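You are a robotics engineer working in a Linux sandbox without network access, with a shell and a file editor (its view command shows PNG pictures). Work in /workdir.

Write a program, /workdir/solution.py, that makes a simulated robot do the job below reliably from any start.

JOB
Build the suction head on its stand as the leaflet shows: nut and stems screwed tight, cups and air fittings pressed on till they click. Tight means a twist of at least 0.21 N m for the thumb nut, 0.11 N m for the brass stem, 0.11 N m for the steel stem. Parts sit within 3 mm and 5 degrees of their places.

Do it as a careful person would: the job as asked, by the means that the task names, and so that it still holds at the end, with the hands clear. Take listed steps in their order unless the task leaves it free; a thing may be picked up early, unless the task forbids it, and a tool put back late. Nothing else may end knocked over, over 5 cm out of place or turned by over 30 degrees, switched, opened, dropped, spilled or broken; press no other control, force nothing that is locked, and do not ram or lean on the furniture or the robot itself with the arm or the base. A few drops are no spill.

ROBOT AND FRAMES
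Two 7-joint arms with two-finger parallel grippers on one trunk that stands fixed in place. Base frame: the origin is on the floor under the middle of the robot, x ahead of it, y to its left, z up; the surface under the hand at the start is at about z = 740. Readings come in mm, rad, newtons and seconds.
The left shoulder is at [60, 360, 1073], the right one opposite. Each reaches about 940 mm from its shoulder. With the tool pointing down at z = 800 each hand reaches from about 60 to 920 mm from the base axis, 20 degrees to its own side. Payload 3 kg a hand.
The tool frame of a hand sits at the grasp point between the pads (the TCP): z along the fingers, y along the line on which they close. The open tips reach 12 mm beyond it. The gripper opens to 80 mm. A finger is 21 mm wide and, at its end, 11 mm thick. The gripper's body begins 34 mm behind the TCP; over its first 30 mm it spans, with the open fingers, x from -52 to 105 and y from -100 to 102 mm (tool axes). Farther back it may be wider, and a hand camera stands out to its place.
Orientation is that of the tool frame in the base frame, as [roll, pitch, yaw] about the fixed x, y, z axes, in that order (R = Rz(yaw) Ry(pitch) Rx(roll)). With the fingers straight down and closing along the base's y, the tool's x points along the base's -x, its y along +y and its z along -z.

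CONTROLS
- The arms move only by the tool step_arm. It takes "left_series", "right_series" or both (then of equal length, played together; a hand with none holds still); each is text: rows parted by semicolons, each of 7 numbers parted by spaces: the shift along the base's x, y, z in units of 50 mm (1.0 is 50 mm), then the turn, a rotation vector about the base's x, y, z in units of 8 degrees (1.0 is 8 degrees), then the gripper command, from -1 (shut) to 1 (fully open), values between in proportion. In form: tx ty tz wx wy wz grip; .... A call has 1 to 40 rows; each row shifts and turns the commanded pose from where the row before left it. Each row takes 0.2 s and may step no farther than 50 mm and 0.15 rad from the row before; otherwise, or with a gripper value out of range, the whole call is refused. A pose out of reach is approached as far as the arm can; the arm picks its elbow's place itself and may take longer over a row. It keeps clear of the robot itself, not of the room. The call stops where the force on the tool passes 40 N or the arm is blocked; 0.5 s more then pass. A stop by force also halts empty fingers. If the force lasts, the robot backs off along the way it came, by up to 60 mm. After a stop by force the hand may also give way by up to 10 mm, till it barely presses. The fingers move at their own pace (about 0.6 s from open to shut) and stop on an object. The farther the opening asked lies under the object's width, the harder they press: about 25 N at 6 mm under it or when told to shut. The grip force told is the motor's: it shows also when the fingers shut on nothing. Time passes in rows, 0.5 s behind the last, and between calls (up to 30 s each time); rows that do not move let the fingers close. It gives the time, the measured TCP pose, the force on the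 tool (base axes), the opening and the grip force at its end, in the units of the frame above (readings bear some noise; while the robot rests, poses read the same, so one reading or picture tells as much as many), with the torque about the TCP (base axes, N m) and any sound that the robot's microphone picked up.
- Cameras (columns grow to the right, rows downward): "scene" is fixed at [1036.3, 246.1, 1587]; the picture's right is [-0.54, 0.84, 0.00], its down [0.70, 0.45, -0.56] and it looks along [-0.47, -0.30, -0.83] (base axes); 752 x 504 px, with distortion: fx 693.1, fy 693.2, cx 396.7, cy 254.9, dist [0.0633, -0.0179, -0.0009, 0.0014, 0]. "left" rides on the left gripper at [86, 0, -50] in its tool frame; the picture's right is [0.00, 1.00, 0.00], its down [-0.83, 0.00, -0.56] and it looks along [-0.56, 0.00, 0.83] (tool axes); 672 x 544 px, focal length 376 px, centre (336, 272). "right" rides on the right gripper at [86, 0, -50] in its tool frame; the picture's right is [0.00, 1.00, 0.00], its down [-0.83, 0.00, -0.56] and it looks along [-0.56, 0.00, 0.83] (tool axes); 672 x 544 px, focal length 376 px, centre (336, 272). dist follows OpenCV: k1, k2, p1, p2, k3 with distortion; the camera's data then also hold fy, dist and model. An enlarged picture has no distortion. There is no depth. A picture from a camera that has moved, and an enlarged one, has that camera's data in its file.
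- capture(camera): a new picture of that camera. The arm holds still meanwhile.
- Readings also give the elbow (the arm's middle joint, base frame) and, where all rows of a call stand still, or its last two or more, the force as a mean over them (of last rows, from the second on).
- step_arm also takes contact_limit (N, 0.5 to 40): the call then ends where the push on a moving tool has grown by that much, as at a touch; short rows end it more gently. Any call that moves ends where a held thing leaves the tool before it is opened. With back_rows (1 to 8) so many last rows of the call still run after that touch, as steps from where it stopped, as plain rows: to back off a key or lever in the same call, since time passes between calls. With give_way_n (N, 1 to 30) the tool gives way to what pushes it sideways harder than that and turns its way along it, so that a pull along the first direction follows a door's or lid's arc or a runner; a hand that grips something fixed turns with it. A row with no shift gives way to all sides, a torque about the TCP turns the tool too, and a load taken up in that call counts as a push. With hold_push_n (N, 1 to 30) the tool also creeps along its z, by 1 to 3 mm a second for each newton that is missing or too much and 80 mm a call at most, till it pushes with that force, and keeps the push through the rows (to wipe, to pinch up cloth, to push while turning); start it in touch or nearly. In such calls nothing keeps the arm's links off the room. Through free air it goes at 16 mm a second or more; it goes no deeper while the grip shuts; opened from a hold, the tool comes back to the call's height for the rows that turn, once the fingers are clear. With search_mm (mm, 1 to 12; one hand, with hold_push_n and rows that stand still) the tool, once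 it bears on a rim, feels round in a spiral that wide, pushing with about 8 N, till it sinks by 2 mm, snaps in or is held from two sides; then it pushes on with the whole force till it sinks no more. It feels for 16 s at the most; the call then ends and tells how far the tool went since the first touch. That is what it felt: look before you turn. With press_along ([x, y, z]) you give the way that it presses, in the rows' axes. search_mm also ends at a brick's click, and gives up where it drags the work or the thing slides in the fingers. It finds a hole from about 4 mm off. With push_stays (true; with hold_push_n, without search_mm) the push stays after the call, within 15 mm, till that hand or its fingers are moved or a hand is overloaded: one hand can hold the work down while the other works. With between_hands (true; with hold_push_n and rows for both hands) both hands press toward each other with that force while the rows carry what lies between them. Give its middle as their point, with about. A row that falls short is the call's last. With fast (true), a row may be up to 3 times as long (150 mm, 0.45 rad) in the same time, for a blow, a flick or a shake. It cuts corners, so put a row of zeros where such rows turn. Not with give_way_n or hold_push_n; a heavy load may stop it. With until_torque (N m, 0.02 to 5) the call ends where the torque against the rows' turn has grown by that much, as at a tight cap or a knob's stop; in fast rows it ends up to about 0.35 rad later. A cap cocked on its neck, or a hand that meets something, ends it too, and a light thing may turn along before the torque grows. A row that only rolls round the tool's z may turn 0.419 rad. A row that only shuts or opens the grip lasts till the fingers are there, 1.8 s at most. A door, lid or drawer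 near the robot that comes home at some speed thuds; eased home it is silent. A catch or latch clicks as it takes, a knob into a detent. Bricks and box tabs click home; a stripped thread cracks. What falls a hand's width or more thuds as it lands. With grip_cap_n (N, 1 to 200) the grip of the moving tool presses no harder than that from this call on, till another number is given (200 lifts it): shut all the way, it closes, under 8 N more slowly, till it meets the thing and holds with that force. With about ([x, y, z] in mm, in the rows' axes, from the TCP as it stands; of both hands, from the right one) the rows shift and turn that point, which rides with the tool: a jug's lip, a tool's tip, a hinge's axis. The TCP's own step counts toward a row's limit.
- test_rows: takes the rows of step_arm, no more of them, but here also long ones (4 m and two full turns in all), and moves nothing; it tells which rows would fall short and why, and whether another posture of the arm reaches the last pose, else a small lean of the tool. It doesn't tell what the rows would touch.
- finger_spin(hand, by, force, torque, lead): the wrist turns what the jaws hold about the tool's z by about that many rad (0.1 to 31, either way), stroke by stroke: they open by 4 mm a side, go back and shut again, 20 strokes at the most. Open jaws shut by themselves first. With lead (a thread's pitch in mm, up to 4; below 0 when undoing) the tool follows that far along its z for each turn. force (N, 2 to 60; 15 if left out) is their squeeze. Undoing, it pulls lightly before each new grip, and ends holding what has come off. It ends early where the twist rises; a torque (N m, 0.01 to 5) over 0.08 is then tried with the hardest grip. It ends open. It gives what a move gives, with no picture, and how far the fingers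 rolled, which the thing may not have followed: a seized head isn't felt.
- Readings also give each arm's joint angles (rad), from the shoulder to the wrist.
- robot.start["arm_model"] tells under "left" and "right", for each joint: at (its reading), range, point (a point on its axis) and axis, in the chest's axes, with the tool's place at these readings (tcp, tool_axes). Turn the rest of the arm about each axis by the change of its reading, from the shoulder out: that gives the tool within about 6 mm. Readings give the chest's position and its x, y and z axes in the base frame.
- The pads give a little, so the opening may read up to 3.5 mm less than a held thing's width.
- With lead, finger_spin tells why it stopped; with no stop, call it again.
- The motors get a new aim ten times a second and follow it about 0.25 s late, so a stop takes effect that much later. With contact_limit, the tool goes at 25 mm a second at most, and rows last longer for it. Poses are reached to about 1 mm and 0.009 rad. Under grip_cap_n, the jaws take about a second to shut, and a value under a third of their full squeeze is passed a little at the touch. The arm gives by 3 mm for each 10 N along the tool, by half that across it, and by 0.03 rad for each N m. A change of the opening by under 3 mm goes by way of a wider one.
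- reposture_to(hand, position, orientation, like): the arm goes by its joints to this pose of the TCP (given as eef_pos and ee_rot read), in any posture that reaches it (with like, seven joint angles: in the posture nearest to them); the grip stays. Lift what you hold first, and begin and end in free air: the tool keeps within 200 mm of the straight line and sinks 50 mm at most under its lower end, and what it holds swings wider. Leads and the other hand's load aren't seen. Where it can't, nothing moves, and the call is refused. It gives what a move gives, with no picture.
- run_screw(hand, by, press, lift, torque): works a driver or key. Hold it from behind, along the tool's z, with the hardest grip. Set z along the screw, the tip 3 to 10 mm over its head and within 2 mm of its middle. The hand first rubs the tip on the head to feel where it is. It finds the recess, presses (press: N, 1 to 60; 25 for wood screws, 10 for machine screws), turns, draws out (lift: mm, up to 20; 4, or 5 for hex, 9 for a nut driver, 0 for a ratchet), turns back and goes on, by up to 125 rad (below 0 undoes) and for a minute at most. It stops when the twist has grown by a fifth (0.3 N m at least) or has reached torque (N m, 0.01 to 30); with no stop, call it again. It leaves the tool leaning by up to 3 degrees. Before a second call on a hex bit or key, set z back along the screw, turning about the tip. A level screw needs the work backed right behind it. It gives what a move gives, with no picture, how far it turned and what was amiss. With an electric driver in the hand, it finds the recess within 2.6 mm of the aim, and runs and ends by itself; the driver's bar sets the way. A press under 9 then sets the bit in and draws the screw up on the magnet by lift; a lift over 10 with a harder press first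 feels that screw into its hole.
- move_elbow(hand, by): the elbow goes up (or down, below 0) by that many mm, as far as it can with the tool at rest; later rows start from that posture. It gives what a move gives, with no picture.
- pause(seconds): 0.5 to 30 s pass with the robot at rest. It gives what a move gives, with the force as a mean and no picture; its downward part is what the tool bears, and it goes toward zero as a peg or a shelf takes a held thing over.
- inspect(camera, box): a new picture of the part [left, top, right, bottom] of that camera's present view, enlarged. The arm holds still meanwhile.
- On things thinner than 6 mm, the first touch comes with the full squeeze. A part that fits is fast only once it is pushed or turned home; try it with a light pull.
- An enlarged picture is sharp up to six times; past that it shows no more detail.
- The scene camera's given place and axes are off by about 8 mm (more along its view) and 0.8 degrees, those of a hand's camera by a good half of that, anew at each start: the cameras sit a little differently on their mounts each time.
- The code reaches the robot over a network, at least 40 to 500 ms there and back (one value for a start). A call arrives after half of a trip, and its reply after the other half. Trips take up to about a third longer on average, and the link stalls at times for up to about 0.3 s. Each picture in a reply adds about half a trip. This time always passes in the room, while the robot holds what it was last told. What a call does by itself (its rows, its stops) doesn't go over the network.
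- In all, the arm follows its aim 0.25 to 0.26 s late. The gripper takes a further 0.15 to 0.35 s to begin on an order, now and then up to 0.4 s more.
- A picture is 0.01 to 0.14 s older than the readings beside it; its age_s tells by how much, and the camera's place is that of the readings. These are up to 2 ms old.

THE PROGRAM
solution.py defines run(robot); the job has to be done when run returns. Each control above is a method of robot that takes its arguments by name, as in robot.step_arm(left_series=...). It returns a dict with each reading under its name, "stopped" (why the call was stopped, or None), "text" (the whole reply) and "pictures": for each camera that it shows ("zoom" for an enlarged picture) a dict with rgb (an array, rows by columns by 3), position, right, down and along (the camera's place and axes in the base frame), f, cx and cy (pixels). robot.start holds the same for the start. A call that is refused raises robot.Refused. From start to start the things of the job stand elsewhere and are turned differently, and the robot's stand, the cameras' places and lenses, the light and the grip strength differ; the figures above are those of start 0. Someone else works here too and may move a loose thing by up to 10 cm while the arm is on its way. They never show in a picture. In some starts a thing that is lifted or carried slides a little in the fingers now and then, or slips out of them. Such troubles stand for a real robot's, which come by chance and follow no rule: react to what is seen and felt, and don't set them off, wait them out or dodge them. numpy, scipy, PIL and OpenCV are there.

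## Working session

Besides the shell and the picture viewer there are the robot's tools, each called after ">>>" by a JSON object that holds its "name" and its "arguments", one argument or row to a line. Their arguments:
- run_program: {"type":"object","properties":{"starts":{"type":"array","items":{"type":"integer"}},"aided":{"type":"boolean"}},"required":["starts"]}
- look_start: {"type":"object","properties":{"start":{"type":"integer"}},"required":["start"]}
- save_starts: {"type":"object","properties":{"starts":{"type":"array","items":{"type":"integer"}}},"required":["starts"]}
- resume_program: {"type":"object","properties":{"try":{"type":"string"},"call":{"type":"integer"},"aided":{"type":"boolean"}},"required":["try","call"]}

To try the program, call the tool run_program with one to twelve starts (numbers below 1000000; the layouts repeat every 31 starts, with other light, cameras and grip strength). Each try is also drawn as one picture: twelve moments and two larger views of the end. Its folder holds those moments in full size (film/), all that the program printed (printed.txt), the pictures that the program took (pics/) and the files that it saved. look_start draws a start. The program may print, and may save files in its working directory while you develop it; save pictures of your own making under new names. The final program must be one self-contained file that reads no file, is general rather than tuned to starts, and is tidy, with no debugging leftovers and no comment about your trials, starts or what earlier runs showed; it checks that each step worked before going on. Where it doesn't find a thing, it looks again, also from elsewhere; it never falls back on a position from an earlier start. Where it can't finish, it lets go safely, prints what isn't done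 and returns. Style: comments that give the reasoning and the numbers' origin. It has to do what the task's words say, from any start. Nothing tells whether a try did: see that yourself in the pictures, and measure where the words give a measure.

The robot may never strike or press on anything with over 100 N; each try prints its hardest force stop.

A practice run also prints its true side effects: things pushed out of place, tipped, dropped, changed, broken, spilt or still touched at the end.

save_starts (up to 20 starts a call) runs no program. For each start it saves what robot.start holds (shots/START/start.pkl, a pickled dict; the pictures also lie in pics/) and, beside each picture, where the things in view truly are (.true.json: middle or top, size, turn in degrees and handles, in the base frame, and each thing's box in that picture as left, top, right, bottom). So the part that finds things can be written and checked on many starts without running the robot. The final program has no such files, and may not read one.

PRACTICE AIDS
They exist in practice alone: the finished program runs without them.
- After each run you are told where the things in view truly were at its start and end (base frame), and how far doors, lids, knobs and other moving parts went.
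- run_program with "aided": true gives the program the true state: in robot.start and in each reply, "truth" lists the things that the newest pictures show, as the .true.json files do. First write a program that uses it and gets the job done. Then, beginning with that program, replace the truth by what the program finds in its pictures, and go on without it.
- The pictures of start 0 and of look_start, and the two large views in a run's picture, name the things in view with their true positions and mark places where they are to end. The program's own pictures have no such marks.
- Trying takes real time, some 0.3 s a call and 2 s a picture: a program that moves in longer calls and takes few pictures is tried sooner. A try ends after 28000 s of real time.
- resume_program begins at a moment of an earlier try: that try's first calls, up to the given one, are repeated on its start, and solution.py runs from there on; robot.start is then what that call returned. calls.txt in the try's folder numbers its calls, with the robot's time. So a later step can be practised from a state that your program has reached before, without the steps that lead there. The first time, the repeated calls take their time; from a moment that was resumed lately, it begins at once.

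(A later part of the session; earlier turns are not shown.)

```bash
cd /workdir && ls src dev && wc -l src/*.py && cat src/00_head.py src/10_geometry.py src/20_shapes.py src/25_parts.py
```

```text
dev:
base.py
c1.py
cache_009_start0.pkl
cache_009_start10.pkl
cache_009_start23.pkl
cache_009_start5.pkl
cache_010_start12.pkl
cache_010_start15.pkl
cache_010_start29.pkl
cache_010_start3.pkl
cache_010_start6.pkl
cache_010_start7.pkl
cache_parts_009_start0.pkl
cache_parts_010_start12.pkl
cache_parts_010_start29.pkl
cache_parts_010_start3.pkl
cache_parts_010_start6.pkl
cal0.py
cal3.npy
cams3.pkl
e.py
e1.py
e2.py
e3.py
ed.py
g1.py
g2.py
g3.py
g4.py
g5.py
g6.py
harness.py
k1.py
k2.py
lg.sh
mont.py
off.py
p2.py
par.sh
pics.py
plan1.py
plan2.py
q.py
r.sh
sol.py
t1.py
t2.py
t3.py
t4.py
t5.py
t6.py
t7.py
t8.py
tx.sh
util.py
x1.py
x2.py
x3.py
x4.py
x5.py
x6.py
x7.py

src:
00_head.py
10_geometry.py
20_shapes.py
25_parts.py
30_vision.py
35_search.py
36_fixtures.py
37_finder.py
40_arm.py
50_space.py
55_bench.py
60_grips.py
70_job.py
    10 src/00_head.py
   329 src/10_geometry.py
   112 src/20_shapes.py
    67 src/25_parts.py
   147 src/30_vision.py
   162 src/35_search.py
    52 src/36_fixtures.py
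   107 src/37_finder.py
   195 src/40_arm.py
    81 src/50_space.py
   242 src/55_bench.py
   152 src/60_grips.py
   315 src/70_job.py
  1971 total
"""Builds the suction head on its stand."""

import functools
import itertools

import cv2
import numpy as np
from scipy import ndimage
from scipy.spatial.transform import Rotation

# ---------------------------------------------------------------------------
# Geometry: poses and solids. Lengths are mm, angles rad, forces N.
# ---------------------------------------------------------------------------

UP = np.array([0.0, 0.0, 1.0])
note = checkpoint = lambda *words: None  # DEV


class Setback(Exception):
    """A step didn't work; it may be tried anew."""


def turn(vector):
    """Rotation matrix of a rotation vector."""
    return cv2.Rodrigues(np.asarray(vector, float).reshape(3, 1))[0]


def turn_of(matrix):
    """Rotation vector of a rotation matrix."""
    return Rotation.from_matrix(matrix).as_rotvec()


def unit(vector):
    vector = np.asarray(vector, float)
    return vector / np.maximum(np.linalg.norm(vector, axis=-1, keepdims=True), 1e-9)


def length(vector):
    return float(np.linalg.norm(vector))


def level(angle):
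    """The horizontal direction at this angle from the base's x."""
    return np.array([np.cos(angle), np.sin(angle), 0.0])


def bearing(vector):
    return float(np.arctan2(vector[1], vector[0]))


def wrap(angle, period=2 * np.pi):
    return (angle + period / 2) % period - period / 2


def angle_between(a, b):
    return float(np.arccos(np.clip(unit(a) @ unit(b), -1, 1)))


def swing(a, b):
    """The shortest rotation that takes direction a to direction b."""
    axis = np.cross(a, b)
    if length(axis) < 1e-9:
        axis = np.cross(a, [0.6, 0.8, 0.1])
    return turn(unit(axis) * angle_between(a, b))


class Pose:
    """A place p and axes R (as columns)."""

    def __init__(self, p=(0, 0, 0), R=None):
        self.p = np.array(p, float)
        self.R = np.eye(3) if R is None else np.array(R, float)

    def __matmul__(self, other):
        return Pose(self.p + self.R @ other.p, self.R @ other.R)

    def inverse(self):
        return Pose(-self.R.T @ self.p, self.R.T)

    def out(self, points):
        return np.asarray(points, float) @ self.R.T + self.p

    def into(self, points):
        return (np.asarray(points, float) - self.p) @ self.R

    def shifted(self, by):
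        return Pose(self.p + by, self.R)

    def raised(self, by):
        return Pose(self.p + UP * by, self.R)

    def turned(self, vector, about=None):
        about = self.p if about is None else about
        R = turn(vector)
        return Pose(about + R @ (self.p - about), R @ self.R)

    def toward(self, other, share):
        return Pose(self.p + (other.p - self.p) * share,
                    turn(turn_of(other.R @ self.R.T) * share) @ self.R)

    @property
    def axis(self):
        return self.R[:, 2]

    @property
    def yaw(self):
        return bearing(self.R[:, 0])

    @property
    def tilt(self):
        return angle_between(self.axis, UP)


def upright(p, yaw=0.0):
    return Pose(p, turn(UP * yaw))


def circle(radius, centre, spacing=1.5):
    """Points and tangents round a level circle."""
    count = int(np.clip(2 * np.pi * radius / spacing, 14, 72))
    a = np.arange(count) * 2 * np.pi / count
    c, s, zero = np.cos(a), np.sin(a), np.zeros(count)
    return np.c_[c, s, zero] * radius + centre, np.c_[-s, c, zero]


def segment(a, b, spacing=1.5):
    """Points and tangents along a straight edge, its ends left out."""
    a, b = np.array(a, float), np.array(b, float)
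    count = int(np.clip(length(b - a) / spacing, 1, 36))
    share = (np.arange(count)[:, None] + 0.5) / count
    return a + (b - a) * share, np.tile(unit(b - a), (count, 1))


def joined(pieces):
    return tuple(np.concatenate(column) for column in zip(*pieces))


class Lathe:
    """A turned solid. Its outline runs from the axis at the bottom to the axis at the top, as
    (radius, height, colour of the face that begins there)."""

    CELL, RIM = 0.2, 14.0

    def __init__(self, outline, at=(0, 0), smooth=()):
        self.rh = np.array([point[:2] for point in outline], float)
        self.colours = [point[2] for point in outline[:-1]]
        self.at = np.array([at[0], at[1], 0.0])
        self.rings = [circle(r, self.at + UP * h) for k, (r, h) in enumerate(self.rh)
                      if r > 0 and k not in smooth]
        self.low = np.array([0.0, self.rh[:, 1].min() - self.RIM])
        self.high = self.rh.max(0) + self.RIM
        r, h = np.meshgrid(*(np.arange(a, b + self.CELL, self.CELL) for a, b in zip(self.low, self.high)),
                           indexing="ij")
        gap, inside = np.full(r.shape, np.inf), np.zeros(r.shape, bool)
        for (r0, h0), (r1, h1) in zip(self.rh, self.rh[1:]):
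            share = np.clip(((r - r0) * (r1 - r0) + (h - h0) * (h1 - h0))
                            / ((r1 - r0) ** 2 + (h1 - h0) ** 2), 0, 1)
            gap = np.minimum(gap, np.hypot(r - r0 - share * (r1 - r0), h - h0 - share * (h1 - h0)))
            if h0 != h1:
                inside ^= ((h0 > h) != (h1 > h)) & (r < r0 + (h - h0) * (r1 - r0) / (h1 - h0))
        self.field = np.where(inside, -gap, gap).astype(np.float32)

    def distance(self, points):
        r = np.hypot(points[..., 0] - self.at[0], points[..., 1] - self.at[1])
        h = points[..., 2]
        rc, hc = np.minimum(r, self.high[0]), np.clip(h, self.low[1], self.high[1])
        near = self.field[(rc / self.CELL + 0.5).astype(int), ((hc - self.low[1]) / self.CELL + 0.5).astype(int)]
        return near + np.hypot(r - rc, h - hc)

    def edges(self, eye):
        """Its rings, and the lines where each face turns away from the eye."""
        pieces, eye = list(self.rings), eye - self.at
        for (r0, h0), (r1, h1) in zip(self.rh, self.rh[1:]):
            if abs(h1 - h0) > 1.4:
                cosine = (r0 + (r1 - r0) / (h1 - h0) * (eye[2] - h0)) / max(np.hypot(*eye[:2]), 1e-6)
                for side in (-1, 1) if abs(cosine) < 0.95 else ():
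                    way = level(bearing(eye) + side * np.arccos(cosine))
                    pieces.append(segment(self.at + way * r0 + UP * h0, self.at + way * r1 + UP * h1))
        return joined(pieces)

    def skin(self, spacing):
        points, colours = [], []
        for a, b, colour in zip(self.rh, self.rh[1:], self.colours):
            for r, h, _ in segment([*a, 0], [*b, 0], spacing)[0]:
                count = max(3, int(2 * np.pi * r / spacing))
                angles = np.arange(count) * 2 * np.pi / count + h
                points += [self.at + level(angle) * r + UP * h for angle in angles]
                colours += [colour] * count
        return np.array(points), np.array(colours)


class Slab:
    """A convex outline (counter-clockwise) drawn out from one height to another."""

    def __init__(self, outline, bottom, top, colour):
        self.corners = np.array(outline, float)
        self.bottom, self.top, self.colour = bottom, top, colour
        sides = np.roll(self.corners, -1, 0) - self.corners
        self.normals = unit(np.c_[sides[:, 1], -sides[:, 0]])
        self.offsets = (self.normals * self.corners).sum(1)
        self.lines = joined([segment([*a, z], [*(a + side), z], 3) for z in (bottom, top)
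                             for a, side in zip(self.corners, sides)]
                            + [segment([*a, bottom], [*a, top], 3) for a in self.corners if len(sides) == 4])

    def distance(self, points):
        across = (points[..., :2] @ self.normals.T - self.offsets).max(-1)
        along = np.maximum(self.bottom - points[..., 2], points[..., 2] - self.top)
        return np.minimum(np.maximum(across, along), 0) + np.hypot(np.maximum(across, 0), np.maximum(along, 0))

    def edges(self, eye):
        return self.lines

    def skin(self, spacing):
        low, high = self.corners.min(0), self.corners.max(0)
        grid = np.stack(np.meshgrid(*(np.arange(a + spacing / 2, b, spacing) for a, b in zip(low, high))), -1)
        grid = grid[(grid @ self.normals.T - self.offsets).max(-1) < -1]
        points = [np.c_[grid, np.full(len(grid), z)] for z in (self.bottom, self.top)]
        for z in segment([0, 0, self.bottom], [0, 0, self.top], spacing)[0][:, 2]:
            points += [segment([*a, z], [*b, z], spacing)[0]
                       for a, b in zip(self.corners, np.roll(self.corners, -1, 0))]
        points = np.concatenate(points)
        return points, np.array([self.colour] * len(points))


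class Moved:
    """A solid set at a pose within its shape."""

    def __init__(self, solid, pose):
        self.solid, self.pose = solid, pose

    def distance(self, points):
        return self.solid.distance(self.pose.into(points))

    def edges(self, eye):
        points, tangents = self.solid.edges(self.pose.into(eye))
        return self.pose.out(points), tangents @ self.pose.R.T

    def skin(self, spacing):
        points, colours = self.solid.skin(spacing)
        return self.pose.out(points), colours


def box(x0, x1, y0, y1, bottom, top, colour="any"):
    return Slab([(x0, y0), (x1, y0), (x1, y1), (x0, y1)], bottom, top, colour)


def peg(radius, bottom, top, at, tip=1.5):
    """A steel pin with a tapered tip."""
    return Lathe([(0, bottom, "any"), (radius, bottom, "any"), (radius, top - tip, "any"),
                  (radius - 0.7 * tip, top, "any"), (0, top)], at, smooth=(2,))


class Shape:
    """Solids that belong together, and the mouths of holes in them as (radius, x, y, z)."""

    def __init__(self, solids, holes=(), spacing=4.0):
        self.solids = solids
        self.holes = [circle(hole[0], np.array(hole[1:], float), 1.0) for hole in holes]
        points, colours = joined([solid.skin(spacing) for solid in solids])
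        outer = self.distance(points) > -0.3
        self.points, self.colours = points[outer], colours[outer]
        self.cloud = np.concatenate([self.points, self.edges(UP * 1e6)[0]])
        self.middle = (self.cloud.min(0) + self.cloud.max(0)) / 2
        self.radius = np.linalg.norm(self.cloud - self.middle, axis=1).max() + 1
        self.round = len(solids) == 1 and isinstance(solids[0], Lathe) and not any(hole[1] or hole[2] for hole in holes)
        self.looks = {}

    def distance(self, points):
        return np.min([solid.distance(points) for solid in self.solids], axis=0)

    def edges(self, eye):
        return joined([solid.edges(eye) for solid in self.solids] + self.holes)

    def look(self, eye):
        """A sample of the edges (points, tangents) and of the faces (points, colours) that show from about there.
        It is kept, for directions 4 degrees apart, as a search asks for it many times."""
        way = eye - self.middle
        spin = bearing(way) * self.round
        key = (round((bearing(way) - spin) / 0.07), round(angle_between(way, UP) / 0.07), round(4 * np.log(length(way))))
        if key not in self.looks:
            eye = self.middle + turn(UP * key[0] * 0.07) @ turn([0, key[1] * 0.07, 0]) @ UP * np.exp(key[2] / 4)
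            self.looks[key] = []
            for points, more in (self.edges(eye), (self.points, self.colours)):
                seen = np.flatnonzero(~Thing(self, Pose()).hides(points, eye))
                seen = seen[::1 + len(seen) // 130]
                self.looks[key] += [points[seen], more[seen]]
        points, tangents, faces, colours = self.looks[key]
        back = turn(UP * spin).T
        return points @ back, tangents @ back, faces @ back, colours


class Thing:
    """A shape at a pose."""

    def __init__(self, shape, pose):
        self.shape, self.pose = shape, pose

    @property
    def middle(self):
        return self.pose.out(self.shape.middle)

    @property
    def cloud(self):
        return self.pose.out(self.shape.cloud)

    def distance(self, points):
        return self.shape.distance(self.pose.into(points))

    def gap(self, points):
        """Least distance to any of the points; only those near the thing are tried."""
        rough = np.linalg.norm(points - self.middle, axis=-1) - self.shape.radius
        near = rough < 30
        return float(self.distance(points[near]).min()) if near.any() else float(rough.min())

    def hides(self, points, eye):
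        """Which of the points the thing hides from the eye: their sight lines are walked."""
        ways = unit(eye - points)
        along = ((self.middle - points) * ways).sum(1)
        half = self.shape.radius ** 2 - ((self.middle - points) ** 2).sum(1) + along ** 2
        half = np.sqrt(np.maximum(half, 0))
        begin = np.maximum(along - half, 0.5)
        end = np.minimum(along + half, np.linalg.norm(eye - points, axis=1))
        hidden = np.zeros(len(points), bool)
        walking = np.flatnonzero(begin < end)
        while len(walking):
            gap = self.distance(points[walking] + ways[walking] * begin[walking, None])
            hidden[walking] = gap < -0.25
            begin[walking] += np.maximum(gap, 0.8)
            walking = walking[~hidden[walking] & (begin[walking] < end[walking])]
        return hidden


def in_sight(points, eye, things):
    seen = np.ones(len(points), bool)
    for thing in things:
        seen[seen] = ~thing.hides(points[seen], eye)
    return seen


# ---------------------------------------------------------------------------
# The things of the job, as measured on the things themselves. z = 0 is each one's foot.
# ---------------------------------------------------------------------------

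def one_colour(colour, outline, **options):
    return Lathe([(r, h, colour) for r, h in outline], **options)


def both_faces(height, holes):
    return [(r, x, y, z) for r, x, y in holes for z in (0, height)]


def stem_shape(colour, thread, knurl, barb):
    """Thread, knurled body, spring, collar and the barb that takes a cup."""
    return Shape([Lathe([(0, 0, colour), (thread, 0, colour), (thread, 7.7, colour), (knurl, 7.7, colour),
                         (knurl, 30.2, colour), (5.0, 30.2, "any"), (5.0, 46.2, colour), (7.4, 46.2, colour),
                         (7.4, 52.7, colour), (barb, 52.7, colour), (barb, 58.0, colour),
                         (barb - 1.3, 60.3, colour), (0, 60.3)], smooth=(5, 6, 10))], spacing=3)


def cup_shape(colour, neck, fold, waist, lip, floor):
    """Neck, one fold of bellows, and the lip with its hollow."""
    return Shape([one_colour(colour, [(0, 0), (neck, 0), (neck, 11.3), (fold, 15.3), (waist, 19.5), (lip, 24.7),
                                      (lip, 25.6), (lip - 1, 25.6), (floor, 20.2), (0, 20.2)], smooth=(5, 7, 8))],
                 [(2.0, 0, 0, 20.2), (neck - 4, 0, 0, 0)], spacing=3)


def arm_outline():
    """Round a hub of radius 27 and, 166 mm on, a tip of radius 14."""
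    side = np.arccos((27 - 14) / 166)
    return ([(level(a) * 14)[:2] + (166, 0) for a in np.linspace(-side, side, 11)]
            + [(level(a) * 27)[:2] for a in np.linspace(side, 2 * np.pi - side, 19)])


PIN_RADIUS = 18.0  # the stand's pins, the flange's dowels and their holes all lie on this circle
SEAT_TOP = 30.0
STAND = Shape([
    box(-53.7, 198.9, -44.8, 44.8, 0, 9.6, "slate"),
    one_colour("orange", [(0, 9.6), (31.85, 9.6), (31.85, SEAT_TOP - 1.2), (30.4, SEAT_TOP), (0, SEAT_TOP)]),
    peg(2.95, SEAT_TOP, 38, (PIN_RADIUS, 0)), peg(2.95, SEAT_TOP, 38, (-PIN_RADIUS, 0)),
    box(134.8, 158.4, -11.9, 11.9, 9.6, 61.8, "pale")],
    [(1.95, x, y, 14.3) for x in (-42.3, 187.5) for y in (-33, 33)], spacing=7)
TRAY_TOP = 16.0
TRAY_ON_BENCH = Pose([219.6, 139.9, 0])  # the tray is bolted down beside the stand
WALL = 590.0  # the wall behind the bench, along the stand's y
TRAY = Shape([box(-87.2, 87.2, -55, 55, 0, TRAY_TOP, "grey"),
              peg(1.8, TRAY_TOP, 24, (-60, -30), 1), peg(1.8, TRAY_TOP, 24, (0, -30), 1),
              peg(4.3, TRAY_TOP, 20, (-30, 0), 0.8), peg(4.3, TRAY_TOP, 20, (30, 0), 0.8)],
             [(7, -60, 30, TRAY_TOP), (5.2, 0, 30, TRAY_TOP), (5.2, 60, 30, TRAY_TOP), (5.2, 60, -30, TRAY_TOP)],
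             spacing=7)
FLANGE = Shape([one_colour("blue", [(0, 0), (27.9, 0), (27.9, 17.8), (0, 17.8)]), peg(3.9, 17.8, 64, (0, 0)),
                peg(2.5, 17.8, 42, (0, PIN_RADIUS), 2), peg(2.5, 17.8, 42, (0, -PIN_RADIUS), 2)],
               [(3.3, x, 0, 0) for x in (-PIN_RADIUS, PIN_RADIUS)])
SPACER = Shape([one_colour("black", [(0, 0), (25.9, 0), (25.9, 13.8), (0, 13.8)])],
               both_faces(13.8, [(4.5, 0, 0), (3.0, 0, PIN_RADIUS), (3.0, 0, -PIN_RADIUS)]))
ARM = Shape([Slab(arm_outline(), 0, 10, "pale")],
            both_faces(10, [(4.5, 0, 0), (3.0, 0, PIN_RADIUS), (3.0, 0, -PIN_RADIUS),
                            (4.5, 52, 0), (6.3, 90, 0), (4.5, 128, 0), (4.5, 166, 0)]), spacing=5)
WASHER = Shape([one_colour("steel", [(0, 0), (15.9, 0), (15.9, 7.7), (0, 7.7)])],
               both_faces(7.7, [(4.6, 0, 0)]), spacing=3)
NUT = Shape([one_colour("red", [(0, 0), (10, 0), (10, 7), (14.6, 7), (14.6, 19), (0, 19)])],
            both_faces(19, [(4.2, 0, 0)]), spacing=3)
BRASS_STEM = stem_shape("brass", 5.8, 10.8, 3.9)
STEEL_STEM = stem_shape("steel", 3.8, 8.8, 2.9)
BLACK_CUP = cup_shape("black", 8.0, 14.3, 9.3, 16.9, 4.0)
ORANGE_CUP = cup_shape("orange", 7.0, 10.0, 6.5, 11.9, 5.5)
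FITTING = Shape([Lathe([(0, 0, "brass"), (3.9, 0, "brass"), (3.9, 8, "black"), (6.8, 8, "black"),
                        (6.8, 25, "black"), (4.4, 25, "any"), (4.4, 27.1, "blue"), (6.9, 27.1, "blue"),
                        (6.9, 29.1, "blue"), (0, 29.1)], smooth=(5, 6))], [(3.0, 0, 0, 29.1)], spacing=2.5)
# The leaflet's board leans back from its lower edge (the x axis) over a foot that lies on the mat.
LEAFLET = Shape([Moved(box(-210, 210, 0, 297, -3, 0, "pale"), Pose(R=turn([np.radians(63), 0, 0]))),
                 box(-210, 210, 6, 193, 0, 1, "any")], spacing=12)

# The hand in the tool frame, as seen and as felt with a pin: boxes (x0, x1, y0, y1, z0, z1) and a rim round each.
# A finger is drawn with its pad's face at y = 0. The body bulges in two balls; the last three are its plug and camera.
FINGER_BOXES = [(-10.5, 10.5, 0, 12.5, 4, 12, 0), (-10.5, 10.5, 0, 16.5, -5.5, 4, 0),
                (-10.5, 10.5, 5, 21, -23, -5.5, 0), (-10.5, 10.5, 11, 31, -34, -23, 0)]
BODY_BOXES = [(-31.5, 31.5, -102, 102, -134, -34.3, 0), (0, 0, 51, 51, -86, -86, 54), (0, 0, 0, 0, -215, -130, 48),
              (-52, -31, -16, 16, -80, -41.5, 0), (31, 80, -10, 10, -96, -66, 0), (76, 110, -13, 13, -81, -44, 0)]
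FINGER = Shape([box(*corners[:6]) for corners in FINGER_BOXES], spacing=8)
LENS = Pose([86, 0, -50], [[0, -0.8266, -0.5628], [1, 0, 0], [0, -0.5628, 0.8266]])


def fingers(tool, width):
    return [Thing(FINGER, tool @ upright([0, side * width / 2, 0], np.pi * (side < 0))) for side in (1, -1)]


class Hand:
    """The hand's room at one opening. It is the same on both sides of its xz plane, so one side stands for both."""

    def __init__(self, width):
        boxes = np.array(BODY_BOXES + FINGER_BOXES, np.float32)
        spans, self.rims = boxes[:, :6].reshape(-1, 3, 2), boxes[:, 6]
        spans[len(BODY_BOXES):, 1] += width / 2
        self.centres, self.halves = spans.mean(2), (spans[..., 1] - spans[..., 0]) / 2

    def gap(self, tool, points, most):
        """From the nearest of the points, told up to the given distance."""
        local = tool.into(points).astype(np.float32)
        local[:, 1] = np.abs(local[:, 1])
        local = local[(local[:, 2] < 12 + most) & (local[:, 1] < 105 + most) & (np.abs(local[:, 0] - 29) < 82 + most)]
        x, y, z = (np.abs(local[:, k] - self.centres[:, k, None]) - self.halves[:, k, None] for k in range(3))
        outside = np.sqrt(np.maximum(x, 0) ** 2 + np.maximum(y, 0) ** 2 + np.maximum(z, 0) ** 2)
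        inside = np.minimum(np.maximum(np.maximum(x, y), z), 0)
        return float((outside + inside - self.rims[:, None]).min(initial=most))

    def lowest(self, tool, fingers_only=False):
        up = tool.R[2] * [1, -np.sign(tool.R[2, 1]), 1]
        heights = self.centres @ up - self.halves @ np.abs(up) - self.rims
        return tool.p[2] + float(heights[len(BODY_BOXES) * fingers_only:].min())


class Part(Thing):
    """A loose part. Its pose is None while it isn't known.

    seat: where its foot belongs, from the middle of the stand's seat at table height.
    cue: the colour by which it is spotted, and that patch's height and size.
    sure: the likeness that only the part itself reaches; it is lower for parts with faint edges.
    bands: where it can be gripped, best first, as (x, lowest point of the pads on it, width);
        those that begin below 0 are for when it is upside down.
    entry: how far it goes on or in, and how much of that it has to be screwed or pressed.
    period: the turn about its axis after which it is the same again; 0 for any turn.
    topples: the tilts (degrees) at which it can lie, other than upright.
    twist: how tight it is to be screwed (N m). clicks: it is pressed on."""

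    def __init__(self, name, shape, seat, cue, sure, bands, entry, period=0.0, topples=(), twist=None, clicks=False):
        super().__init__(shape, None)
        self.name, self.seat, self.cue, self.sure, self.bands = name, Pose(seat), cue, sure, bands
        (self.entry, self.driven), self.period, self.topples = entry, period, np.radians(topples)
        self.twist, self.clicks = twist, clicks
        self.done = False
        self.examined = False  # seen from close by and from several sides since it was last moved
        self.last_place = None

    def forget(self):
        if self.pose:
            self.last_place, self.pose = self.middle, None
        self.done = self.examined = False

    def resting(self, spot, yaw, tilt=0.0):
        """Its pose with its middle over a spot and its lowest point at the spot's height."""
        axes = turn(UP * yaw) @ turn([0, tilt, 0])
        middle = axes @ self.shape.middle
        return Pose(spot - [middle[0], middle[1], (self.shape.cloud @ axes[2]).min()], axes)

    def poses(self, spot, tilts):
        """All the ways it can be turned at those tilts, in steps of 12 to 20 degrees."""
        level_yaws = np.arange(0, self.period, 0.2) if self.period else [0.0]
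        return [self.resting(spot, yaw, tilt) for tilt in tilts
                for yaw in (np.arange(18) * np.pi / 9 if 0 < tilt < 3.1 else level_yaws)]


def parts_of_the_job():
    """In the leaflet's order. Each lies on the one before; threads and spigots go into the arm, 72 mm up."""
    # The tool arm balances at x = 67; it tapers, so the pads meet it with their edge nearer to the hub.
    along_arm = [(x, 1.3, 55.7 - 0.157 * x) for x in (67, 77, 57, 88, 46)]
    fitting = dict(shape=FITTING, cue=("blue", 28, 12), sure=0.42, entry=(8, 4), topples=(90, 180), clicks=True,
                   bands=[(0, 14, 13.6), (0, 18, 13.6), (0, 10, 13.6), (0, 21, 13.6), (0, -1, 13.6)])
    return [
        Part("tool flange", FLANGE, (0, 0, 30), ("blue", 14, 50), 0.48, [(0, 26, 7.8), (0, 37, 7.8), (0, 46, 7.8)], (8, 0),
             period=np.pi, topples=(90,)),
        Part("spacer", SPACER, (0, 0, 48), ("black", 10, 46), 0.48, [(0, 2.5, 51.8), (0, 7, 51.8)], (46, 0),
             period=np.pi, topples=(90,)),
        Part("tool arm", ARM, (0, 0, 62), ("pale", 10, 40), 0.48, along_arm, (32, 0), period=2 * np.pi),
        Part("washer", WASHER, (0, 0, 72), ("steel", 7, 28), 0.52, [(0, 1.3, 31.8)], (22, 0), topples=(90,)),
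        Part("thumb nut", NUT, (0, 0, 80), ("red", 15, 26), 0.55,
             [(0, 7.5, 29.2), (0, 11, 29.2), (0, -6, 29.2), (0, -9, 29.2)], (13.5, 7), topples=(90, 180), twist=0.21),
        Part("brass stem", BRASS_STEM, (90, 0, 64.3), ("brass", 15, 22), 0.44,
             [(0, 19.5, 21.6), (0, 15, 21.6), (0, 23, 21.6), (0, 10, 21.6)], (7.5, 3.3), topples=(90,), twist=0.11),
        Part("steel stem", STEEL_STEM, (166, 0, 64.3), ("steel", 52, 15), 0.47,
             [(0, 19.5, 17.6), (0, 15, 17.6), (0, 23, 17.6), (0, 10, 17.6)], (7.5, 3.3), topples=(90,), twist=0.11),
        Part("black cup", BLACK_CUP, (90, 0, 117), ("black", 18, 26), 0.53,
             [(0, 13, 33.8), (0, 18, 33.8), (0, -3, 28.6), (0, -6, 28.6)], (7.6, 4), topples=(68, 180), clicks=True),
        Part("orange cup", ORANGE_CUP, (166, 0, 117), ("orange", 17, 20), 0.53,
             [(0, 13, 23.8), (0, 18, 23.8), (0, -3, 20), (0, -6, 20)], (7.6, 4), topples=(80, 180), clicks=True),
        Part("inner air fitting", seat=(52, 0, 64), **fitting),
        Part("outer air fitting", seat=(128, 0, 64), **fitting)]
```

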